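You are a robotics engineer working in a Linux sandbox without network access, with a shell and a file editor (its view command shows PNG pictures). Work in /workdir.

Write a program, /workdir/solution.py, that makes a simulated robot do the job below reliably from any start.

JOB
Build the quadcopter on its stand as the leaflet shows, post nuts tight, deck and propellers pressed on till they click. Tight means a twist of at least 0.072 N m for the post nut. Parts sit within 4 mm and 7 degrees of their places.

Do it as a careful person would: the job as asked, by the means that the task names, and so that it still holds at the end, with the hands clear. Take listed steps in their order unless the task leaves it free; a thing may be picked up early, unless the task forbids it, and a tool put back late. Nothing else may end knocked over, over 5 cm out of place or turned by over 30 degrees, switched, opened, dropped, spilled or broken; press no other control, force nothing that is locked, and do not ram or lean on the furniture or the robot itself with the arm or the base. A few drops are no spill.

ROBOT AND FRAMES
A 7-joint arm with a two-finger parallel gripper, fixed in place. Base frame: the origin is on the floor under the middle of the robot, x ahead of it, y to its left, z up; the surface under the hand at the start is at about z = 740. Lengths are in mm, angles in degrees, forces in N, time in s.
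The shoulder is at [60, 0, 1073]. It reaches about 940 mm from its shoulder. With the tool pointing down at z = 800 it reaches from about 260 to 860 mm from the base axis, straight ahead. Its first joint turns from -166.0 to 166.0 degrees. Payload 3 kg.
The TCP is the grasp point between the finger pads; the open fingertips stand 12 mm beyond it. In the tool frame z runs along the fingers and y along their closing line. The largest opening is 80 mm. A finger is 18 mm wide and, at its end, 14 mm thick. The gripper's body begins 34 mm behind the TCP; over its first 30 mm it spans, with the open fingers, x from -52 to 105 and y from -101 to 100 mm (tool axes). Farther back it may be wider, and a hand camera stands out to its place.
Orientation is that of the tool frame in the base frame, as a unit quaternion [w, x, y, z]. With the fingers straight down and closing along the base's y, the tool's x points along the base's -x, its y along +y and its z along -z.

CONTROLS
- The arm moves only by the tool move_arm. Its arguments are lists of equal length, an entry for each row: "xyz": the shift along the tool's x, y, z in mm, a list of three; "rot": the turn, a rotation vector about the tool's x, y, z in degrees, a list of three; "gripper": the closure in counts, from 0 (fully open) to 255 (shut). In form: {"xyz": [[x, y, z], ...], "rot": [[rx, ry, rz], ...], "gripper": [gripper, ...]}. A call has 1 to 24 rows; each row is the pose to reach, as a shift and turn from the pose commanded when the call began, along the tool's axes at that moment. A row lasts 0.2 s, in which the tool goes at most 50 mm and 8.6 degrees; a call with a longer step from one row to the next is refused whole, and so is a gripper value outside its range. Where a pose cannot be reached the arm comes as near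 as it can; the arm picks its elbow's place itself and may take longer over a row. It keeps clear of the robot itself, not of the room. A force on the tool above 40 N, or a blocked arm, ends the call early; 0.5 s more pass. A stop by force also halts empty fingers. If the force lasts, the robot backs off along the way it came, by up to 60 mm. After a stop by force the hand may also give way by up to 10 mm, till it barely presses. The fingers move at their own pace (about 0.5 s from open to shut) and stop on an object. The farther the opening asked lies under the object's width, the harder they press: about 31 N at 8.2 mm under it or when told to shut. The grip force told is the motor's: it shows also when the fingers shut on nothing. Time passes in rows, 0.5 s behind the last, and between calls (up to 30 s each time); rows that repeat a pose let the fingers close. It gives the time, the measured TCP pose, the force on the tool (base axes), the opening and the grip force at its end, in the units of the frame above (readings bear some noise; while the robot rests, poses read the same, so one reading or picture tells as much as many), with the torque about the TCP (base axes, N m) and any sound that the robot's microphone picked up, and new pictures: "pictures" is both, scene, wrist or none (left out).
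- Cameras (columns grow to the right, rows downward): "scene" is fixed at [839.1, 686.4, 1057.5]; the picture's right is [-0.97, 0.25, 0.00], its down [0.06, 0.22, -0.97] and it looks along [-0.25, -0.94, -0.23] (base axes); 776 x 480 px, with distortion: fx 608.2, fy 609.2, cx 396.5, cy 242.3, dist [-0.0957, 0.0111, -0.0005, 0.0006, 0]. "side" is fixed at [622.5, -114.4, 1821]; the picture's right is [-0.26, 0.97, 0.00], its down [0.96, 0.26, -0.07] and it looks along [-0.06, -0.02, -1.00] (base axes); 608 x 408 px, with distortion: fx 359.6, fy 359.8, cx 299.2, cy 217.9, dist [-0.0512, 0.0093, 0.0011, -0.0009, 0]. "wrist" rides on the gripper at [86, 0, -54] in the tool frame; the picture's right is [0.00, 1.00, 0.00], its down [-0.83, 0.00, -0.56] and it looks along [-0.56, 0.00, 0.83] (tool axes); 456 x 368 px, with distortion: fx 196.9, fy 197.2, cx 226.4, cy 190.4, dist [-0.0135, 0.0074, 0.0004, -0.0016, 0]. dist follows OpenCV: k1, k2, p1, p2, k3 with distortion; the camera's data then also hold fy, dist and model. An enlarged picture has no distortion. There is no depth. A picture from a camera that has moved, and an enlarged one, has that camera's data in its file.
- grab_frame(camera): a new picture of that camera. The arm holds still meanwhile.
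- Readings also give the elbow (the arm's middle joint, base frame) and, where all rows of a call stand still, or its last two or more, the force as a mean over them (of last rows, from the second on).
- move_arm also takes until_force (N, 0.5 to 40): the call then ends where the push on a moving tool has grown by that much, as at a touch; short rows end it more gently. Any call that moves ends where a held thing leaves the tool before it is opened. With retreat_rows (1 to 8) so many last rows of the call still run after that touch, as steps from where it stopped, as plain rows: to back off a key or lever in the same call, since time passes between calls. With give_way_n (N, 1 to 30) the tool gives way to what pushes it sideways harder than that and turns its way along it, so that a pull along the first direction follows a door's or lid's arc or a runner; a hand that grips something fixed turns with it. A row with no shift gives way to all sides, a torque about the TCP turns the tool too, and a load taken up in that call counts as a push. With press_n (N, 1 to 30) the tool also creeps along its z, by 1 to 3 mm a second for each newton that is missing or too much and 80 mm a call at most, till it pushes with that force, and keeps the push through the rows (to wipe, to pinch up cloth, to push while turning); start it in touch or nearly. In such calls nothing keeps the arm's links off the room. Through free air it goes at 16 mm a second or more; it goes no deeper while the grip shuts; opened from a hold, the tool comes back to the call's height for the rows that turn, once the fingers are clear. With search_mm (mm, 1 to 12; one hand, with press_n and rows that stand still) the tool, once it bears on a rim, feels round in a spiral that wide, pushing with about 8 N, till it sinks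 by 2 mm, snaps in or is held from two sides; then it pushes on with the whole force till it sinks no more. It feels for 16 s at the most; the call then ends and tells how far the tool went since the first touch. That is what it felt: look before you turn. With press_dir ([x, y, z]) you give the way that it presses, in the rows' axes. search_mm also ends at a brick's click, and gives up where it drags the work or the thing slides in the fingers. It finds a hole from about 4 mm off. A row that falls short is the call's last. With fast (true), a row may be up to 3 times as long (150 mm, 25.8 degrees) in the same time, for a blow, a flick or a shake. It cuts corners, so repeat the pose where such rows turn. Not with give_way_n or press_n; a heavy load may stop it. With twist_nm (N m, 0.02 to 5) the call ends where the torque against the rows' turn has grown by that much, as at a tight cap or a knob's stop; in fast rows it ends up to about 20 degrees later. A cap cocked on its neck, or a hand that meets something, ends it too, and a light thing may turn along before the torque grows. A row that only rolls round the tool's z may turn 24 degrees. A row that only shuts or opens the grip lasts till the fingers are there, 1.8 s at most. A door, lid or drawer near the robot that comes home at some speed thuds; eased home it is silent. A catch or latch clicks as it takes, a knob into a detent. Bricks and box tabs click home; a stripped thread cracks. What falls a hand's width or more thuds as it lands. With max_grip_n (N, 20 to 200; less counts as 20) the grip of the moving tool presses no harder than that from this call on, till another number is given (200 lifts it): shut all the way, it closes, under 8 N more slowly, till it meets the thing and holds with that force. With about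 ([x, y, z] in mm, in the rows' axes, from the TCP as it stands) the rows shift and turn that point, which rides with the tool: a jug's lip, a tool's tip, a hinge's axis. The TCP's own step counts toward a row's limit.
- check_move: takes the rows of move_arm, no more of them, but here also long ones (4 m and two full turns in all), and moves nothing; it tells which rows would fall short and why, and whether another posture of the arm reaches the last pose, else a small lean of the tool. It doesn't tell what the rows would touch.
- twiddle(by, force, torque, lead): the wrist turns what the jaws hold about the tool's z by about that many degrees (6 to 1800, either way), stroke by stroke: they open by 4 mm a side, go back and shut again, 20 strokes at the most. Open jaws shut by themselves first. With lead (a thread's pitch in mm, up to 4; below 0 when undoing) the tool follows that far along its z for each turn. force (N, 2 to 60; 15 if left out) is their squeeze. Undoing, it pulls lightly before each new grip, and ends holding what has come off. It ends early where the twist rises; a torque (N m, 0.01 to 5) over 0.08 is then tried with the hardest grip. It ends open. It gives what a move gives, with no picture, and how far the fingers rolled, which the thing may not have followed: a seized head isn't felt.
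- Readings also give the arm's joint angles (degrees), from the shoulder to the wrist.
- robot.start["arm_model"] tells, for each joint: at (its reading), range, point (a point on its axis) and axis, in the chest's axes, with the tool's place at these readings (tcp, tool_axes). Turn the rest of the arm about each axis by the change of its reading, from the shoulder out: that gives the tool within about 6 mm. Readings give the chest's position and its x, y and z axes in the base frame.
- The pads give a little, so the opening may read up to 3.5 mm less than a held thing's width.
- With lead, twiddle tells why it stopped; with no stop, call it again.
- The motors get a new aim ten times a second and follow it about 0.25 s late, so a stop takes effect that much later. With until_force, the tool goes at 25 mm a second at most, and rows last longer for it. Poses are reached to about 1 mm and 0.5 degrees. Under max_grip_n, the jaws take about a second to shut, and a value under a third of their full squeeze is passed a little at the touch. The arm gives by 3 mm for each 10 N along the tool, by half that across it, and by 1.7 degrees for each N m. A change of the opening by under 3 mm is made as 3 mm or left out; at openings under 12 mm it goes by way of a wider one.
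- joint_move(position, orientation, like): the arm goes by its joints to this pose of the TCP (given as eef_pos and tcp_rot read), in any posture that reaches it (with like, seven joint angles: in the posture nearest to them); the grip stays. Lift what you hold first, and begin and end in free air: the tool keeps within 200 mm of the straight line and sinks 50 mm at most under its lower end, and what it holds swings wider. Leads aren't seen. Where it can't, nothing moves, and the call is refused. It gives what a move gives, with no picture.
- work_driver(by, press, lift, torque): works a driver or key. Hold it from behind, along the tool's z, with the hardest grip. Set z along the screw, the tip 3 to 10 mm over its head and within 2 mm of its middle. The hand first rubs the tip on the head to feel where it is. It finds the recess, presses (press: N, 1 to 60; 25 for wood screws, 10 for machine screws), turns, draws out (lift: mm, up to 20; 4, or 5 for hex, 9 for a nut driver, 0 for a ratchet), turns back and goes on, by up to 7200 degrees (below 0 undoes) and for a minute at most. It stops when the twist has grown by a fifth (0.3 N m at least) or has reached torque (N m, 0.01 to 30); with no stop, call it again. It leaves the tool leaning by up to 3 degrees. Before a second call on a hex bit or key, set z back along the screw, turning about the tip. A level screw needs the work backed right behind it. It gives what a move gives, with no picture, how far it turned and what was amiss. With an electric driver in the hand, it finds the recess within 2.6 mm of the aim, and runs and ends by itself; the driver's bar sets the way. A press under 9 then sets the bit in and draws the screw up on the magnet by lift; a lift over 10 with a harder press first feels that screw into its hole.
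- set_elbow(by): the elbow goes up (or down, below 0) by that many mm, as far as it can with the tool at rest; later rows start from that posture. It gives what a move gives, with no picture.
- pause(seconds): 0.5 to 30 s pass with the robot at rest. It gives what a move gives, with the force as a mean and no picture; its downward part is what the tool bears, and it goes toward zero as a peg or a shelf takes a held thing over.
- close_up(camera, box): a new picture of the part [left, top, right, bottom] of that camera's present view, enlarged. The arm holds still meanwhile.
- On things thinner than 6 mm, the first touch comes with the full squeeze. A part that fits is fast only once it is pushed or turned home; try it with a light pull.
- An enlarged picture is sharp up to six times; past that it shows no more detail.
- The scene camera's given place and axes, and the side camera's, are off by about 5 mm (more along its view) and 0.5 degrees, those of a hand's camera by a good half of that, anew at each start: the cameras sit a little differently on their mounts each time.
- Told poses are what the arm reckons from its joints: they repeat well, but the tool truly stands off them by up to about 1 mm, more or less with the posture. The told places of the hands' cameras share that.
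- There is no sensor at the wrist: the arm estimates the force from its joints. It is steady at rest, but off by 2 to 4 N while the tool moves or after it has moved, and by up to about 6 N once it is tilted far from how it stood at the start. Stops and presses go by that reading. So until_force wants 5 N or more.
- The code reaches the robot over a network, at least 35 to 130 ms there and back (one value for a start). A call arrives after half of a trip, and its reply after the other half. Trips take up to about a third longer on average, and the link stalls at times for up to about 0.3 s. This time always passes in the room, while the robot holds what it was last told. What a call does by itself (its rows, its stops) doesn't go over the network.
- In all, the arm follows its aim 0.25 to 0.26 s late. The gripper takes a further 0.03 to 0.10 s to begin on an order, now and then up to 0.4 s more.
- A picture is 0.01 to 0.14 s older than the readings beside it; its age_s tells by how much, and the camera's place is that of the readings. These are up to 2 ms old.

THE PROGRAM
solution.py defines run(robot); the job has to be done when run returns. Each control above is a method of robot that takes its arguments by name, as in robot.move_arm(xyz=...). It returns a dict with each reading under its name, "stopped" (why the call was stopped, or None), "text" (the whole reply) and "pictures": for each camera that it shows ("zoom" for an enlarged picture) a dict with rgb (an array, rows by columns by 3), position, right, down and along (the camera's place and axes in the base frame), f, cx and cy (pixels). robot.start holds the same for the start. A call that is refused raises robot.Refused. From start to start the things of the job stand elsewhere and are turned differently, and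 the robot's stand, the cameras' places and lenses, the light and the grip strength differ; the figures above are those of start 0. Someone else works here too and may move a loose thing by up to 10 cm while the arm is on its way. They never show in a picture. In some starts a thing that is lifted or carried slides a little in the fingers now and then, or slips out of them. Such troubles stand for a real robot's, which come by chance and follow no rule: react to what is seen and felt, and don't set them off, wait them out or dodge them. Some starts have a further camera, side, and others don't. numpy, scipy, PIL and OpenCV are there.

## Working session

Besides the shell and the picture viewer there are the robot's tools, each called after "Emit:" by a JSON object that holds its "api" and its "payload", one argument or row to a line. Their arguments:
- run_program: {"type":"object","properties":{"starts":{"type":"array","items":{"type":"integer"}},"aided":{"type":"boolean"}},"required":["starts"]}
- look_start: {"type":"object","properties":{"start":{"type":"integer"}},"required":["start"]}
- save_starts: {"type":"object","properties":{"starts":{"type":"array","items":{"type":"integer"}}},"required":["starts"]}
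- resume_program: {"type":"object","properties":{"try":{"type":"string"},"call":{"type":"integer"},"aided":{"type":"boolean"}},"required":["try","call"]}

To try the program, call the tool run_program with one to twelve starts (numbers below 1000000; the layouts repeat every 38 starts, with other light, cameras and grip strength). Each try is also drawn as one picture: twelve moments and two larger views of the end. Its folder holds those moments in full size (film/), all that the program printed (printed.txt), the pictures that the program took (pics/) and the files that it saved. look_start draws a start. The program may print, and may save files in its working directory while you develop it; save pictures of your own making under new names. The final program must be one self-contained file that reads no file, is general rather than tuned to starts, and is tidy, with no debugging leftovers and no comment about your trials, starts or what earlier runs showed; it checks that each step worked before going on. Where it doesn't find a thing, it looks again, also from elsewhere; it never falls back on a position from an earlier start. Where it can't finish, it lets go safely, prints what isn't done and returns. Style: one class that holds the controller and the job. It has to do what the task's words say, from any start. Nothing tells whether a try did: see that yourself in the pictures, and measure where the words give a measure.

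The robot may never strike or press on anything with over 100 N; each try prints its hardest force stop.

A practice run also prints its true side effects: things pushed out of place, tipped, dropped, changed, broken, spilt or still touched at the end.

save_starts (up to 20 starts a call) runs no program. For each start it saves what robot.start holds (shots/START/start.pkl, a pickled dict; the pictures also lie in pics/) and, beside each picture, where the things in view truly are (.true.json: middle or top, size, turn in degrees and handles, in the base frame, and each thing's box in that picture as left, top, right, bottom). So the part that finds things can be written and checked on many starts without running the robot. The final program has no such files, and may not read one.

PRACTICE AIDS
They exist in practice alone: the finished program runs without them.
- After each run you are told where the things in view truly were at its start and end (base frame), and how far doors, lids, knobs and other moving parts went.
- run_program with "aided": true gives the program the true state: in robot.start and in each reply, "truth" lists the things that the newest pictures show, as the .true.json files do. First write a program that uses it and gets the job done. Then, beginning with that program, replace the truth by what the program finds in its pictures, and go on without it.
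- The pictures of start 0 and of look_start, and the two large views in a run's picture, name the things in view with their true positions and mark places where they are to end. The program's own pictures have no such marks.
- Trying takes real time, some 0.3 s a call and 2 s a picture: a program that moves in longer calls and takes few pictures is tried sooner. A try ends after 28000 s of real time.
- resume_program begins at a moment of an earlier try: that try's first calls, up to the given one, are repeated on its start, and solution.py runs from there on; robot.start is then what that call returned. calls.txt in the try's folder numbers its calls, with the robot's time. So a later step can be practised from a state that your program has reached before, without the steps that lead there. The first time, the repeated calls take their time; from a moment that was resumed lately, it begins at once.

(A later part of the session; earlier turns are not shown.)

```bash
cd /workdir; cat dev/p2.py
```

```text
# ---------------------------------------------------------------- the robot and the kit

TABLE = 740.0
DOWN = pose(pitch=180)
MAT_COLOUR = np.array([130.0, 152.0, 170.0])
# The map of the bench: cells around the stand, in the stand's axes (x to its front).
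CELL = 4.0
GRID = np.mgrid[-560:400:CELL, -660:660:CELL, 0:1].transpose(1, 2, 3, 0)[:, :, 0]

# Ranges of hue, saturation and value once the picture is balanced on the blue mat.
COLOURS = {
    "red": [((342, 373), (0.33, 1), (45, 999))],
    "orange": [((13, 32), (0.6, 1), (100, 999))],
    "brass": [((36, 70), (0.55, 1), (35, 999)), ((45, 70), (0.25, 1), (50, 999))],
    "wood": [((24, 50), (0.28, 0.64), (70, 999))],
    "green": [((105, 163), (0.27, 1), (35, 999))],
    "teal": [((165, 197), (0.4, 1), (35, 999))],
    "blue": [((214, 250), (0.4, 1), (45, 999))],
    "mat": [((180, 240), (0.08, 0.5), (55, 999))],
    "table": [((20, 58), (0.2, 0.85), (40, 999))],
    "white": [((0, 360), (0, 0.11), (135, 999)), ((0, 120), (0, 0.2), (135, 999))],
    "grey": [((0, 360), (0, 0.25), (45, 135))],
    "black": [((0, 360), (0, 0.26), (0, 104)), ((0, 360), (0, 0.14), (0, 140)), ((0, 360), (0, 1), (0, 34))],
    "steel": [((0, 360), (0, 0.16), (0, 999))],
    "label": [((0, 360), (0, 0.17), (0, 999)), ((0, 360), (0, 0.3), (0, 70))],
}

# The hand without its fingers, as boxes (x0, x1, y0, y1, z0, z1) in the tool's axes.
HAND = np.array([(-24, 24, -102, 102, -60, -34), (-32, 32, -104, 104, -115, -50), (-53, -24, -21, 21, -90, -44),
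                 (70, 108, -16, 16, -90, -49), (24, 80, -8, 8, -105, -62), (-50, 50, -50, 50, -270, -100),
                 (-88, 0, -88, 45, -160, -108)], float)
HAND_CORNERS = np.array([corner for sides in HAND.reshape(-1, 3, 2) for corner in itertools.product(*sides)])

# An upright nut's pose in the axes of one that lies on its side.
NUT_ON_SIDE = pose(z=7, pitch=90) @ pose(z=-8)
SHAPES = {"plate": plate_shape(), "red arm": arm_shape("red"), "black arm": arm_shape("black"),
          "power board": power_shape(), "nut": nut_shape(), "lying nut": moved(NUT_ON_SIDE, nut_shape()),
          "camera": camera_shape(), "autopilot": autopilot_shape(), "deck": deck_shape(), "battery": battery_shape(),
          "white propeller": propeller_shape("white", -1), "orange propeller": propeller_shape("orange", 1)}
COUNTS = {"red arm": 2, "black arm": 2, "nut": 4, "lying nut": 4, "white propeller": 2, "orange propeller": 2}

# For each part, by the last word of its name: the grips to fit it with, and further ones that only serve to shift it.
ROUND, LEANS = range(0, 360, 30), (0, 15, -15, 30, -28, 42)
GRIPS = {
    "plate": grips(55.8, (-3, 0.2), (0, 12, -12, 24, -24), leans=LEANS),
    "arm": grips(14.2, (1.2,), leans=LEANS),
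    "board": grips(53.9, (-2.5, 0.2), (0, 8, -8), QUARTERS),
    "nut": grips(14, (4,), yaws=ROUND),
    "lying nut": grips(14, (0.8,), (4,), (0,), (45,)),
    "camera": grips(19.1, (9.5,)),
    "autopilot": grips(53.8, (-2.5, 0.2), (0, 8, -8), QUARTERS),
    "deck": grips(33.6, (4.5,)),
    "battery": grips(26.2, (13.6,), (0, 10, -10)) + grips(59.4, (13.6,), yaws=SIDES),
    "propeller": grips(14, (2,), leans=(0, 15, -15, 30)),
}
SHIFTS = {
    "plate": (grips(55.8, (-3, 0.2), (0, 24, -24, 45, -45), leans=LEANS) + grips(44.1, (6,), (20, -20), leans=LEANS)
              + [(pose(yaw=90) @ grip, width) for grip, width in grips(44.1, (6,), (20, -20), leans=LEANS)]
              + grips(27.4, (4.5,), (48,), leans=LEANS) + grips(27.4, (4.5,), (48,), SIDES, LEANS)),
    "arm": grips(27.2, (8,), (54.9,), ROUND, LEANS) + grips(14.2, (0.8,), leans=LEANS),
    "board": grips(53.9, (-2.5, 0.2), yaws=QUARTERS, leans=LEANS),
    "nut": grips(14, (4, 9), yaws=ROUND, leans=LEANS),
    "lying nut": grips(14, (1.5, 4), (0, -5, 5), leans=LEANS) + grips(28.1, (1.5, 4), (6,), SIDES, LEANS),
    "camera": grips(19.1, (6, 13), leans=LEANS) + grips(28, (9,), (4.5,), SIDES, LEANS),
    "autopilot": grips(53.8, (-2.5, 0.2), yaws=QUARTERS, leans=LEANS),
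    "deck": grips(33.6, (4.5,), (0, 15, -15), leans=LEANS) + grips(67.4, (9,), yaws=SIDES, leans=LEANS),
    "battery": grips(26.2, (10,), (0, 15, -15), leans=LEANS) + grips(59.4, (12,), yaws=SIDES, leans=LEANS),
    "propeller": grips(14, (2, 8.3), leans=LEANS),
}


# How far above its seat a part first meets its guides, how far above it a first touch may leave it, and from how high it may be let go.
ENTRY = {"plate": 7, "arm": 16, "board": 12, "nut": 9, "camera": 8.5, "autopilot": 12, "deck": 5, "battery": 12.5,
         "propeller": 9.5}
SHORT = {"nut": 11, "deck": 4.5, "propeller": 8.5}
DROP = {"arm": 4.5}
HOVER = 45.0
# Ways to look at a spot, as (slant of the line of sight, lean of the tool), and first guesses of how a part may lie.
AIMS = [(3, 15), (15, 10), (28, 0), (38, 0), (38, -15), (50, -25)]
STARTS = [np.eye(4), pose(z=10), pose(z=5, roll=12), pose(z=5, roll=-12), pose(z=5, pitch=8), pose(z=5, pitch=-8),
          pose(z=3, roll=25), pose(z=3, roll=-25)]


def family(kind):
    return kind if kind in GRIPS else kind.split()[-1]


def guises(kind):
    """The kinds under which a part may be seen."""
    return ("lying nut", "nut") if kind.endswith("nut") else (kind,)


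class Setback(Exception):
    """A step did not work out."""


class QuadcopterBuilder:
    """The controller of the arm and its camera, and the job."""

    def __init__(self, robot):
        self.robot = robot
        start = robot.start
        self.note(start)
        self.opening = 80.0
        arm = start["arm_model"]
        self.arm = {key: np.array(arm[key], float) for key in ("at", "range", "point", "axis")}
        self.arm["axis"] /= norm(self.arm["axis"], axis=1)[:, None]
        self.arm["point"] += start["chest position"]
        self.arm["tool"] = self.frame(np.add(arm["tcp"], start["chest position"]), arm["tool_axes"])
        self.shoulder = self.arm["point"][0]
        wide = start["pictures"]["wrist"]
        self.wide = {"f": wide["f"], "centre": np.array([wide["cx"], wide["cy"]]), "size": wide["rgb"].shape[1::-1]}
        self.eye = inv(self.tool) @ self.frame(wide["position"], [wide[k] for k in ("right", "down", "along")])
        self.mount = np.eye(4)
        self.gains = np.ones(3)
        self.models = {kind: model_of(shape) for kind, shape in SHAPES.items()}
        self.models["stand"] = model_of(stand_shape(), 3.0)
        self.patterns = {kind: pattern_of(shape, 2.0) for kind, shape in SHAPES.items()}
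        self.patterns["stand"] = pattern_of(stand_shape(), 5.0)
        self.models["stack"] = model_of(plate_shape() + around(QUARTERS, moved(pose(20, 20, 10), nut_shape())))
        self.models["leaflet"] = model_of(bar([(0, 0), (-185, 0), (-185, 260)], 210, None), 6.0)
        self.models["pads"] = pads_model()
        self.stand = None
        self.table = TABLE
        self.scenery = np.zeros((0, 3))
        self.regions = {}
        self.leaflet = None
        self.loose = []
        self.built = []
        self.held = None

    # ------------------------------------------------------------ kinematics

    @staticmethod
    def frame(position, axes):
        T = np.eye(4)
        T[:3, :3], T[:3, 3] = Rotation.from_matrix(np.array(axes, float).T).as_matrix(), position
        return T

    def forward(self, joints):
        """The tool's pose, and a point and the axis of each joint."""
        T, points, axes = np.eye(4), [], []
        for point, axis, angle in zip(self.arm["point"], self.arm["axis"], np.radians(joints - self.arm["at"])):
            points.append(apply(T, point))
            axes.append(T[:3, :3] @ axis)
            turn = np.eye(4)
            turn[:3, :3] = cv2.Rodrigues(axis * angle)[0]
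            turn[:3, 3] = point - turn[:3, :3] @ point
            T = T @ turn
        return T @ self.arm["tool"], np.array(points), np.array(axes)

    def bearing(self, point):
        return np.degrees(np.arctan2(point[1] - self.shoulder[1], point[0] - self.shoulder[0]))

    def posture(self, goal, seed=None, spare=1.0):
        """Joint angles with the elbow up that reach a pose and keep off the joints' limits, or None."""
        low, high = (self.arm["range"] + spare * np.array([8, 6, 8, 4, 12, 8, 10])[:, None] * (1, -1)).T
        middle, free = (low[6] + high[6]) / 2, [0, 1, 3, 4, 5, 6]
        bearing = self.bearing(apply(goal, (0, 0, -200)))
        joints = np.array([bearing, 20, 0, 110, 0, 50, bearing - yaw_of(goal)]) if seed is None else seed.copy()
        for _ in range(25):
            T, points, axes = self.forward(joints)
            miss = np.r_[goal[:3, 3] - T[:3, 3], 300 * cv2.Rodrigues(goal[:3, :3] @ T[:3, :3].T)[0].ravel()]
            if norm(miss) < 0.3:
                if seed is None:
                    joints[6] = middle + wrap(joints[6] - middle)
                return joints if np.all((joints > low) & (joints < high)) else None
            J = np.c_[np.cross(axes, T[:3, 3] - points), 300 * axes].T[:, free]
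            step = np.degrees(np.linalg.solve(J.T @ J + 100 * np.eye(6), J.T @ miss))
            joints[free] += step * min(1.0, 25 / np.abs(step).max())
        return None

    # ------------------------------------------------------------ room for the hand

    def obstacles(self, but=None):
        """Points on everything that the hand must keep off."""
        things = self.loose + self.built + ([] if self.stand is None else [{"kind": "stand", "pose": self.stand}])
        return np.vstack([self.scenery] + [self.cloud(thing) for thing in things if thing is not but])

    def room(self, tool, opening, cloud, carried=False, fingers=True):
        """The gap between the hand at a pose and the nearest of some points; below zero where they meet."""
        half = opening / 2
        boxes = [HAND]
        if fingers:
            for y0, y1, x, z0, z1 in ((0, 14, 9, -34, 12), (0, 20, 10.5, -34, -6), (0, 26, 10.5, -34, -14)):
                boxes.append([(-x, x, half + y0, half + y1, z0, z1), (-x, x, -half - y1, -half - y0, z0, z1)])
        if carried and self.held:
            corners = apply(self.held["pose"], self.models[self.held["kind"]]["corners"])
            boxes.append([np.c_[corners.min(0), corners.max(0)].ravel()])
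        boxes = np.vstack(boxes).reshape(-1, 3, 2)
        local = apply(inv(tool), cloud)
        gap = 30.0
        local = local[np.all((local > boxes[..., 0].min(0) - gap) & (local < boxes[..., 1].max(0) + gap), axis=1)]
        for sides in boxes:
            near = local[local[:, 2] < sides[2, 1] + gap]
            beyond = np.maximum(sides[:, 0] - near, near - sides[:, 1])
            gap = (norm(np.maximum(beyond, 0), axis=1) + np.minimum(beyond.max(1), 0)).min(initial=gap)
        return min(gap, apply(tool, HAND_CORNERS)[:, 2].min() - self.table)

    # ------------------------------------------------------------ motion

    def note(self, reply):
        """Keep the readings of a reply."""
        w, x, y, z = reply["tcp_rot"]
        self.tool = self.frame(reply["eef_pos"], Rotation.from_quat([x, y, z, w]).as_matrix().T)
        self.joints = np.array(reply["joint angles"], float)
        self.width = reply["gripper_width"]
        self.force = np.array(reply["wrist_force"], float)
        self.rested = False
        return reply

    def rows(self, steps, **options):
        """One call of move_arm, through shifts and turns in the tool's axes."""
        closure = int(round(np.clip(255 * (1 - self.opening / 80), 0, 255)))
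        return self.note(self.robot.move_arm(xyz=[[float(v) for v in step[:3]] for step in steps],
                                             rot=[[float(v) for v in step[3:]] for step in steps],
                                             gripper=[closure] * len(steps), **options))

    def glide(self, goal, stride=35.0, **options):
        """Go to a pose along a straight line. With a force limit the move may end at a touch."""
        while True:
            step = step_of(inv(self.tool) @ goal)
            count = int(max(norm(step[:3]) / stride, norm(step[3:]) / 7)) + 1
            reply = self.rows([step * (k + 1) / count for k in range(min(count, 24))], **options)
            if reply["stopped"] and "until_force" not in options:
                raise Setback("a move was stopped: " + reply["stopped"])
            if count <= 24 or reply["stopped"]:
                return reply

    def settle(self, goal, within=0.25):
        """Go to a pose and take out what is left of the error."""
        for _ in range(4):
            self.glide(goal, 20.0)
            miss = step_of(inv(self.tool) @ goal)
            if norm(miss[:3]) < within and norm(miss[3:]) < within:
                return
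        if norm(miss[:3]) > 2 or norm(miss[3:]) > 2:
            raise Setback("the arm does not reach a pose")

    def jaws(self, opening):
        if opening != self.opening:
            self.opening = opening
            self.rows([np.zeros(6)] * 3)

    def swing(self, joints):
        """Go to a posture by the joints, in pieces that each stay near a straight line."""
        first = self.joints.copy()
        pieces = int(np.abs(joints - first)[:6].max() / 50) + 1
        for k in range(1, pieces + 1):
            aim = first + (joints - first) * k / pieces
            T = self.forward(aim)[0]
            x, y, z, w = Rotation.from_matrix(T[:3, :3]).as_quat()
            try:
                reply = self.note(self.robot.joint_move(position=T[:3, 3].tolist(), orientation=[w, x, y, z],
                                                        like=aim.tolist()))
            except self.robot.Refused as why:
                raise Setback(f"a move was refused: {why}")
            if reply["stopped"]:
                raise Setback("a move was stopped: " + reply["stopped"])

    def travel(self, goal):
        """Go to a pose in free air, by the lowest way that clears everything."""
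        cloud = self.obstacles()
        for level in (0, 110, 170, 250, 330):
            start, end = (raised(T, max(0, self.table + level - T[2, 3])) for T in (self.tool, goal))
            first, last = self.posture(start, self.joints, 0.3), self.posture(end, None, 0.3)
            if last is None:
                continue
            first = self.joints if first is None else first
            count = int(np.abs(last - first).max() / 6) + 3
            if all(self.room(self.forward(joints)[0], self.width, cloud, carried=True) > 22
                   for joints in np.linspace(first, last, count)):
                if start[2, 3] > self.tool[2, 3] + 1:
                    self.glide(start)
                self.swing(last)
                if end[2, 3] > goal[2, 3] + 1:
                    self.glide(goal)
                return
        raise Setback("no clear way to a pose")

    # ------------------------------------------------------------ pictures

    def shoot(self, points=None, margin=0.0):
        """An enlarged picture from the hand camera of the space around some points, or of its whole view."""
        if not self.rested:
            self.note(self.robot.pause(seconds=1.0))
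< truncated lines 289-316 >
...()
        turns = sorted(range(-180, 180, 30), key=lambda turn: abs(abs(turn) - away))
        for (slant, lean), turn in itertools.product(aims, turns):
            tool = self.viewpoint(point, distance, yaw_of(self.tool) + turn, slant, lean)
            joints = self.posture(tool) if self.room(tool, self.width, cloud, carried=True) > 25 else None
            if joints is not None and abs(joints[6] - self.joints[6]) < 200:
                return self.travel(tool)
        raise Setback("no place to look from")

    def balance(self, view):
        """Set the colour gains so that the mat, the bluest large thing in a picture, has its known colour."""
        pixels = view["smooth"][::3, ::3].reshape(-1, 3)
        pixels = pixels[pixels.min(1) > 60]
        if len(pixels) > 500:
            order = np.argsort(pixels[:, 2] / pixels[:, 0])
            self.gains = MAT_COLOUR / np.median(pixels[order[int(0.75 * len(order)):int(0.95 * len(order))]], axis=0)
            view["masks"] = {}

    def mask(self, view, colour):
        """Where a picture shows a colour; never on the fingers."""
        masks = view["masks"]
        if not masks:
            masks["hsv"] = cv2.cvtColor((view["smooth"] * self.gains).astype(np.float32), cv2.COLOR_RGB2HSV)
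            masks["fingers"] = np.zeros(view["smooth"].shape[:2], np.uint8)
            for points, _ in finger_shape(view["width"]):
                outline = project(view, apply(inv(view["told"] @ self.mount) @ view["tool"], points))
                cv2.fillConvexPoly(masks["fingers"], cv2.convexHull(outline.astype(np.int32)), 1)
        if colour not in masks:
            hue, saturation, value = cv2.split(masks["hsv"])
            found = np.zeros(hue.shape, bool)
            for (h0, h1), (s0, s1), (v0, v1) in COLOURS[colour]:
                found |= ((hue - h0) % 360 <= h1 - h0) & (saturation >= s0) & (saturation <= s1) & (value >= v0) & (value <= v1)
            masks[colour] = cv2.GaussianBlur((found & (masks["fingers"] == 0)).astype(np.float32), (0, 0), 0.8)
        return masks[colour]

    def ground(self, view, pixels, height):
        """Where the rays of some pixels meet a level plane."""
        camera = view["told"] @ self.mount
        rays = np.c_[(pixels - view["centre"]) / view["f"], np.ones(len(pixels))] @ camera[:3, :3].T
        return camera[:3, 3] + rays * ((height - camera[2, 3]) / np.minimum(rays[:, 2], -0.05))[:, None]

    # ------------------------------------------------------------ finding by colour

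    def likeness(self, pattern, view, spots, level, count=70):
        """How well a pattern fits a picture at spots (x, y of its anchor, and yaw), from 0 to 1."""
        world = inv(view["told"] @ self.mount).astype(np.float32)
        spots = np.asarray(spots, np.float32)
        cos, sin = np.cos(np.radians(spots[:, 2:])), np.sin(np.radians(spots[:, 2:]))

        def share(points, image):
            x, y, z = (points[:count] - (*pattern["anchor"][:2], -level)).astype(np.float32).T
            X, Y = spots[:, :1] + cos * x - sin * y, spots[:, 1:2] + sin * x + cos * y
            u, v, w = (row[0] * X + row[1] * Y + (row[2] * z + row[3]) for row in world[:3])
            scale = np.float32(view["f"]) / np.maximum(w, 1)
            u, v = u * scale + np.float32(view["centre"][0]), v * scale + np.float32(view["centre"][1])
            return np.concatenate([cv2.remap(image, u[k:k + 30000], v[k:k + 30000], cv2.INTER_LINEAR).mean(1)
                                   for k in range(0, len(u), 30000)])

        inside = np.prod([(0.08 + 0.92 * share(points, self.mask(view, colour))) ** weight
                          for weight, (colour, points) in zip(pattern["weights"], pattern["groups"].items())], axis=0)
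        return inside * (1 - share(pattern["ring"], self.mask(view, next(iter(pattern["groups"])))))

    def spot(self, name, view, allowed=None, most=4, known=()):
        """The best places of a pattern in a picture, apart from known things, as (likeness, pose on the table)."""
        pattern, level = self.patterns[name], self.table
        cell, anchor = pattern["cell"], pattern["anchor"]
        rows, columns = np.nonzero((self.mask(view, next(iter(pattern["groups"]))) > 0.6) & ~self.outline(view, known))
        places = self.ground(view, np.c_[columns, rows], level + anchor[2])
        if allowed is not None:
            places = places[allowed(places)]
        places = np.unique(np.round(places[:, :2] / (1.7 * cell)), axis=0) * 1.7 * cell
        if not len(places):
            return []
        spots = np.c_[np.repeat(places, 45, axis=0), np.tile(np.arange(0, 360, 8), len(places))]
        spots = spots[np.argsort(-self.likeness(pattern, view, spots, level, 12))[:4000]]
        spots = spots[np.argsort(-self.likeness(pattern, view, spots, level))]
        middle = complex(*(pattern["middle"] - anchor)[:2])
        found = []
        while len(spots) and len(found) < most:
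            middles = spots[:, 0] + 1j * spots[:, 1] + middle * np.exp(1j * np.radians(spots[:, 2]))
            found.append(max((self.polish(pattern, view, middles[0], spots[0, 2] + turn, level) for turn in QUARTERS),
                             key=lambda item: item[0]))
            spots = spots[np.abs(middles - middles[0]) > 8 * cell]
        return sorted(found, key=lambda item: -item[0])

    def polish(self, pattern, view, middle, yaw, level):
        """The best place of a pattern near a guess of its middle (as x + iy) and yaw."""
        moves = np.array(list(itertools.product((0, -1, 1), repeat=3))) * (pattern["cell"], pattern["cell"], 4)
        best, lever = np.array([middle.real, middle.imag, yaw]), complex(*(pattern["anchor"] - pattern["middle"])[:2])
        for size in (1, 1, 1, 0.5, 0.5, 0.25):
            tries = best + size * moves
            anchors = tries[:, 0] + 1j * tries[:, 1] + lever * np.exp(1j * np.radians(tries[:, 2]))
            scores = self.likeness(pattern, view, np.c_[anchors.real, anchors.imag, tries[:, 2]], level)
            best = tries[scores.argmax()]
        return float(scores.max()), pose(*best[:2], level, best[2]) @ pose(*-pattern["middle"][:2])

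    # ------------------------------------------------------------ measuring by edges

    def visible(self, model, T, view, blockers=()):
        """The edge points of a model that a picture should show. Blockers are things that may hide them."""
        camera = view["told"] @ self.mount
        local = inv(camera) @ T
        points, eye = model["points"], inv(local)[:3, 3]
        front1, front2 = (np.sum(model[key] * (eye - points), axis=1) > 0 for key in ("n1", "n2"))
        crease = np.sum(model["n1"] * model["n2"], axis=1) < 0.87
        pixels = project(view, apply(local, points))
        framed = ((pixels > 4) & (pixels < np.array(view["tone"].shape[1::-1]) - 5)).all(1)
        index = np.flatnonzero(((front1 != front2) | (front1 & crease)) & framed)
        index = index[~hidden(model["hulls"], points[index], eye, -0.12)]
        screens = [(planes_of(finger_shape(view["width"] + 1.6)), view["tool"], 0.7)]
        screens += [(self.models[other["kind"]]["hulls"], other["pose"], -0.12) for other in blockers]
        screens += [(self.models[other["kind"]]["hulls"], other["pose"], 0.7) for other in view["held"]]
        for hulls, place, margin in screens:
            back = inv(place)
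            index = index[~hidden(hulls, apply(back @ T, points[index]), apply(back, camera[:3, 3]), margin)]
        return index

    @staticmethod
    def nearest_edges(view, pixels, across, reach):
        """For each pixel, the offset along a direction to the most likely edge, and that edge's strength."""
        offsets = np.arange(-np.ceil(reach) - 2, np.ceil(reach) + 2.5)
        line = pixels[:, None] + offsets[None, :, None] * across[:, None]
        along = across[:, None, ::-1] * (1, -1)
        profile = sum(cv2.remap(view["tone"], (line + k * along).astype(np.float32), None, cv2.INTER_LINEAR,
                                borderMode=cv2.BORDER_REPLICATE) for k in (-1.5, 0, 1.5)) / 3
        slope = norm(profile[:, 2:] - profile[:, :-2], axis=2)
        before, here, after = slope[:, :-2], slope[:, 1:-1], slope[:, 2:]
        strength = here * ((here >= before) & (here > after))
        best = np.arange(len(pixels)), (np.sqrt(strength) * np.exp(-(offsets[2:-2] / reach) ** 2)).argmax(1)
        bend = np.minimum(before[best] - 2 * here[best] + after[best], -1e-6)
        return offsets[2:-2][best[1]] + np.clip((before[best] - after[best]) / bend / 2, -0.5, 0.5), strength[best]

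    def fit(self, model, T, views, slack, reaches=(2, 1.3, 0.8, 0.5, 0.35), blockers=(), play=()):
        """Fit a model's pose to the edges in pictures, within reaches that shrink from pass to pass.

        slack tells how far the pose may be off along and about its own axes. With such a play of the camera's
        mount, that is fitted too. Returns the pose and the share of the model's edges that the pictures show there.
        """
        jobs = [(view, self.visible(model, T, view, blockers)) for view in views]
        jobs = [(view, index) for view, index in jobs if len(index) > 8]
        if not jobs:
            return T, 0.0
        prior = 0.5 / np.maximum(np.r_[slack, play], 1e-3) ** 2
        total = np.zeros(len(prior))
        for reach in reaches:
            blocks = []
            for view, index in jobs:
                local = inv(view["told"] @ self.mount) @ T
                points = apply(local, model["points"][index])
                pixels = project(view, points)
                along = project(view, points + 0.1 * model["along"][index] @ local[:3, :3].T) - pixels
                across = along[:, ::-1] * (1, -1) / (norm(along, axis=1)[:, None] + 1e-9)
                scale = view["f"] / np.median(points[:, 2])
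                offset, strength = self.nearest_edges(view, pixels, across, max(2.0, reach * scale))
                pull = np.c_[across, -np.sum(across * points[:, :2], axis=1) / points[:, 2]] * view["f"] / points[:, 2:]
                own = pull @ local[:3, :3]
                rates = [own, np.radians(np.cross(model["points"][index], own))]
                rates += [-pull, -np.radians(np.cross(points, pull))] if play else []
                blocks.append((np.hstack(rates) / scale, offset / scale, model["weight"][index],
                               np.clip((strength - 0.03) / 0.15, 0, 1), np.full(len(index), max(0.5 / scale, reach / 4))))
            J, miss, weight, strength, spread = (np.concatenate(column) for column in zip(*blocks))
            step = np.zeros(len(prior))
            for loose in (2, 2, 1, 1, 1):
                trust = weight * strength / (1 + ((miss - J @ step) / spread / loose) ** 2) ** 2
                step = np.linalg.solve(J.T @ (J * trust[:, None]) + np.diag(prior), J.T @ (trust * miss) - prior * total)
            total += step
            T = T @ nudge(step)
            if play:
                self.mount = self.mount @ nudge(step[6:])
        shown = (np.abs(miss - J @ step) < 2.5 * spread) * np.minimum(2 * strength, 1)
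        return T, float(weight @ shown / weight.sum())

    # ------------------------------------------------------------ getting to know the bench

    def find_stand(self):
        """Scan the room from above until the stand shows."""
        self.glide(raised(self.tool, max(0, TABLE + 330 - self.tool[2, 3])))
        first = self.bearing(self.tool[:3, 3])
        bearings = sorted((-65, -25, 15, 55, 95, 135), key=lambda bearing: abs(wrap(bearing - first)))
        for radius, bearing in itertools.product((480, 620), bearings):
            point = apply(pose(*self.shoulder[:2], TABLE, bearing), (radius, 0, 0))
            self.swing(self.posture(self.viewpoint(point, 420, bearing, 10, 18)))
            view = self.shoot()
            self.balance(view)
            for score, place in self.spot("stand", view, lambda p: norm(p - point, axis=1) < 420, most=1):
                if score < 0.4:
                    continue
                self.look_down(place[:3, 3], 400, [(10, 15), (25, 0)])
                view = self.shoot(place[:3, 3], 200)
                self.balance(view)
                for score, place in self.spot("stand", view, most=1):
                    place, shown = self.fit(self.models["stand"], place, [view], (5, 5, 0, 0, 0, 3), (6, 4, 3, 2, 1.5))
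                    if score > 0.5 and shown > 0.5:
                        self.stand = place
                        return [view]
        raise Setback("the stand is not to be seen")

    def calibrate(self, views):
        """See the stand from several sides, and fit the camera's mount: its aim by the stand, its place by the fingers."""
        model, centre = self.models["stand"], apply(self.stand, (0, 0, 15))
        corners = apply(self.stand, model["corners"])
        for turn, distance, slant, lean in ((-95, 230, 22, 0), (-30, 300, 38, 0), (30, 210, 15, 10), (100, 240, 22, 0),
                                            (185, 220, 20, 0)):
            tool = self.viewpoint(centre, distance, self.bearing(centre) + turn, slant, lean)
            if self.posture(tool) is not None:
                self.travel(tool)
                views = views + [self.shoot(corners, 6)]
        self.eye = self.eye @ nudge(np.mean([step_of(inv(view["reading"] @ self.eye) @ view["told"]) for view in views], axis=0))
        view = self.see_pads()
        for _ in range(3):
            self.fit_pads(view, [(0, 0, 0)])
            self.stand, shown = self.fit(model, self.stand, views, (5, 5, 5, 0.2, 0.2, 3), (5, 4, 3, 2, 1.5, 1, 0.7),
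                                         play=(0, 0, 0, 1, 1, 1))
        if shown < 0.45:
            raise Setback("the stand does not look as it should")
        self.table = self.stand[2, 3]

    def see_pads(self):
        """A picture in which the open fingers' pads stand out against the bench, and are found."""
        for away in (0, 90, 180):
            self.look_down(self.stand[:3, 3], 170, [(50, 0), (40, 0), (28, 0)], away)
            view = {**self.shoot(apply(self.tool, [(0, -50, 4), (0, 50, 4)]), 14), "width": 200}
            if self.fit_pads(view, itertools.product((-5, -2.5, 0, 2.5, 5), (-5, -2.5, 0, 2.5, 5), (-8, -4, 0, 4, 8))):
                return view
        raise Setback("the fingers do not show well")

    def fit_pads(self, view, guesses):
        """Shift the camera's mount so that the pads show where they are. Tells whether they were found."""
        camera = view["told"] @ self.mount
        T, shown = max((self.fit(self.models["pads"], camera @ pose(*guess) @ inv(camera) @ view["tool"], [view],
                                 (3, 3, 3, 0.6, 0, 0.6), (2.5, 1.7, 1, 0.6, 0.4, 0.3)) for guess in guesses), key=lambda item: item[1])
        if shown > 0.8:
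            self.mount = inv(view["told"]) @ view["tool"] @ inv(T) @ camera
        return shown > 0.8
```

```bash
cd /workdir; sed -n 284,320p dev/p2.py; cat dev/p3.py
```

```text
    def shoot(self, points=None, margin=0.0):
        """An enlarged picture from the hand camera of the space around some points, or of its whole view."""
        if not self.rested:
            self.note(self.robot.pause(seconds=1.0))
            self.rested = True
        size = np.array(self.wide["size"], float)
        middle, half = size / 2, size / 2
        if points is not None:
            local = apply(inv(self.tool @ self.eye @ self.mount), np.atleast_2d(points))
            pixels, spread = project(self.wide, local), margin * self.wide["f"] / np.maximum(local[:, 2:], 30)
            low, high = np.clip((pixels - spread).min(0), 0, size), np.clip((pixels + spread).max(0), 0, size)
            half = size / 2 * max(((high - low) / size).max(), 1 / 6)
            middle = np.clip((low + high) / 2, half, size - half)
        corners = [int(v) for v in (*(middle - half), *(middle + half))]
        picture = self.robot.close_up(camera="wrist", box=corners)["pictures"]["zoom"]
        told = self.frame(picture["position"], [picture[k] for k in ("right", "down", "along")])
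        reading, self.tool = self.tool, told @ inv(self.eye)
        smooth = cv2.GaussianBlur(picture["rgb"].astype(np.float32), (0, 0), 0.7)
        return {"smooth": smooth, "tone": np.log(smooth + 25), "told": told, "f": picture["f"], "masks": {},
                "centre": np.array([picture["cx"], picture["cy"]]), "tool": self.tool, "reading": reading, "width": self.width,
                "held": [{**self.held, "pose": self.tool @ self.held["pose"]}] if self.held else []}

    def viewpoint(self, point, distance, yaw, slant, lean=0.0):
        """The tool pose from which the camera sees a point at a distance and slant, with the tool leaning so."""
        tool = pose(yaw=yaw, pitch=lean) @ DOWN
        sight = apply(pose(yaw=yaw, pitch=-slant), (0, 0, -distance))
        tool[:3, 3] = np.asarray(point) - sight - tool[:3, :3] @ self.eye[:3, 3]
        return tool

    def look_down(self, point, distance, aims, away=0):
        """Bring the camera over a point, by the first of some (slant, lean) aims that has room; turned away by some degrees if it can."""
        cloud = self.obstacles()
        turns = sorted(range(-180, 180, 30), key=lambda turn: abs(abs(turn) - away))
        for (slant, lean), turn in itertools.product(aims, turns):
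            tool = self.viewpoint(point, distance, yaw_of(self.tool) + turn, slant, lean)
            joints = self.posture(tool) if self.room(tool, self.width, cloud, carried=True) > 25 else None
    def overview(self):
        """Pictures from above that cover the bench around the stand: enlarged ones, and whole ones."""
        near, wide = [], []
        for x, y in ((90, -310), (90, 0), (90, 310), (-160, 310), (-160, 0), (-160, -310)):
            self.look_down(apply(self.stand, (x, y, 0)), 390, [(0, 22), (12, 10), (22, 0), (22, -15), (35, -15)])
            near.append(self.shoot(apply(self.stand, [(x + a, y + b, 0) for a in (-170, 170) for b in (-200, 200)])))
            wide.append(self.shoot())
        return near, wide

    def sample(self, view, image, height=0.0):
        """An image's values where a picture shows the map's cells at a height; -1 where it does not show them."""
        local = apply(inv(view["told"] @ self.mount) @ self.stand, GRID + (0, 0, height))
        image = np.where(view["masks"]["fingers"], -1, image).astype(np.float32)
        return cv2.remap(image, project(view, local).astype(np.float32), None, cv2.INTER_NEAREST, borderValue=-1)

    def within(self, region, points):
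        """Which points lie in a region of the map."""
        cells = np.round((apply(inv(self.stand), points) - GRID[0, 0])[..., :2] / CELL).astype(int)
        cells = np.clip(cells, 0, np.array(region.shape) - 1)
        return region[cells[..., 0], cells[..., 1]]

    def outline(self, view, things):
        """Where a picture shows some things."""
        image = np.zeros(view["smooth"].shape[:2], np.uint8)
        for thing in things:
            local = inv(view["told"] @ self.mount) @ thing["pose"]
            for points, _ in self.models[thing["kind"]]["solids"]:
                points = apply(local, points)
                if points[:, 2].min() > 5:
                    cv2.fillConvexPoly(image, cv2.convexHull(project(view, points).astype(np.int32)), 1)
        return image > 0

    def chart(self, views):
        """Map the table and its mats, and find the leaflet: the outline that hides the table from every side."""
        samples = {colour: np.array([self.sample(view, self.mask(view, colour)) for view in views])
                   for colour in ("mat", "green", "table")}
        seen = {colour: values.max(0) for colour, values in samples.items()}
        mat = np.sum(samples["mat"] > 0.5, axis=0) > np.sum(samples["mat"] >= 0, axis=0) / 2
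        green = span_of(seen["green"] > 0.5)
        table = span_of((seen["table"] > 0.5) | green)
        self.regions = {"table": table, "green": green, "mat": span_of(mat & grown(table, -2), 3000)}
        bare = np.max(list(seen.values()), axis=0)
        covered = np.where(table & (bare >= 0), 1 - 2 * bare, 0).astype(np.float32)
        tries = []
        for yaw in np.arange(-40, 40, 1.5):
            kernel = np.zeros((141, 141), np.float32)
            for out, sign in ((-6, 1), (6, -1)):
                rim = apply(pose(yaw=yaw), [(x, y * (210 + out), 0) for x, y in ((-90, -1), (out, -1), (out, 1), (-90, 1))])
                cv2.polylines(kernel, [np.round(rim[:, 1::-1] / CELL + 70).astype(np.int32)], False, sign, 2)
            score = cv2.filter2D(covered, -1, kernel / np.abs(kernel).sum(), borderType=cv2.BORDER_CONSTANT)
            tries.append((score.max(), *GRID.reshape(-1, 3)[score.argmax()], yaw))
        score, *place = max(tries)
        if score < 0.35:
            raise Setback("the leaflet is not to be seen")
        place = self.fit(self.models["leaflet"], self.stand @ pose(*place), views, (5, 5, 0, 0, 0, 1), (6, 4, 3))[0]
        self.leaflet = {"kind": "leaflet", "pose": place}

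    def cloud(self, thing):
        return apply(thing["pose"], self.models[thing["kind"]]["cloud"])

    def take_stock(self, near, wide, kinds):
        """Find the loose parts of some kinds anew: the likeliest ones that do not lie in one another."""
        self.loose = [thing for thing in self.loose if thing["kind"] not in kinds]
        bench, found = grown(self.regions["table"], 4), []
        for kind, view in itertools.product(kinds, near):
            for score, place in self.spot(kind, view, lambda points: self.within(bench, points), COUNTS.get(kind, 1) + 1,
                                          [self.leaflet] + self.built):
                if score > 0.35:
                    place, shown = self.fit(self.models[kind], place, [view], (3, 3, 5, 2, 2, 4), (3, 2, 1.5, 1))
                    found.append({"kind": kind, "pose": place, "score": score * shown ** 2, "eye": view["told"][:3, 3]})
        for thing in sorted(found, key=lambda thing: -thing["score"]):
            alike = [other for other in self.loose + self.built if other["kind"] in guises(thing["kind"])]
            if thing["score"] > 0.2 and len(alike) < COUNTS.get(thing["kind"], 1):
                taken = cKDTree(np.vstack([np.zeros((1, 3))] + [self.cloud(other) for other in self.loose])[:, :2])
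                if np.mean(taken.query(self.cloud(thing)[:, :2])[0] < 3) < 0.3:
                    ray = thing["pose"][:3, 3] - thing.pop("eye")
                    guesses = [pose(*ray * (self.table + height - thing["pose"][2, 3]) / ray[2]) @ thing["pose"] for height in (0, 10)]
                    thing["pose"] = max((self.fit(self.models[thing["kind"]], guess, near + wide, (2, 2, 2, 2, 2, 2), (3, 2, 1.5))
                                         for guess in guesses), key=lambda item: item[1])[0]
                    self.loose.append(thing)

    def carve(self, views):
        """Map what else stands on the bench: the space in front of which no picture shows bare table or mat."""
        inner = grown(self.regions["table"], -6)
        on_mat = grown(self.regions["mat"], -1)
        lands = {"mat": grown(self.regions["mat"], 2), "green": grown(self.regions["green"], 2),
                 "table": ~on_mat & ~grown(self.regions["green"], -1)}
        known = self.loose + self.built + [self.leaflet, {"kind": "stand", "pose": self.stand}]
        images = []
        for view in views:
            pixels = np.indices(view["smooth"].shape[1::-1]).T
            places = self.ground(view, pixels.reshape(-1, 2), self.table).reshape(*pixels.shape[:2], 3)
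            bare = sum(self.mask(view, colour) * self.within(land, places) for colour, land in lands.items()) > 0.7
            bare = grown(grown(bare, 2), -2) if view["f"] > 1.2 * self.wide["f"] else bare
            bare |= grown(self.outline(view, known), 3)
            block = grown(self.mask(view, "table") > 0.4, 1) & self.within(on_mat, places)
            images.append([np.where(self.within(inner, places), free, -1) for free in (bare, bare | block)])
        points, below = [], inner
        for height in (9, 15, 23, 32, 45, 57, 70):
            seen = np.array([self.sample(view, pair[height > 10], height) for view, pair in zip(views, images)])
            sure = np.sum(seen == 0, axis=0) >= (1 if height < 10 else 2)
            below = inner & (seen.max(0) < 1) & (sure | below & (height > 10))
            below = binary_opening(below, np.ones((9, 9) if height > 32 else (2, 2)))
            points.append(GRID[below & ~grown(below, -1) | below & (np.indices(inner.shape).sum(0) % 3 == 0)] + (0, 0, height))
        rear = GRID[self.regions["table"]][:, 0].min()
        wall = np.mgrid[rear:rear + 1, -660:660:20, 0:700:20].reshape(3, -1).T
        self.scenery = np.vstack([apply(self.stand, np.vstack(points + [wall])), self.cloud(self.leaflet)])
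```

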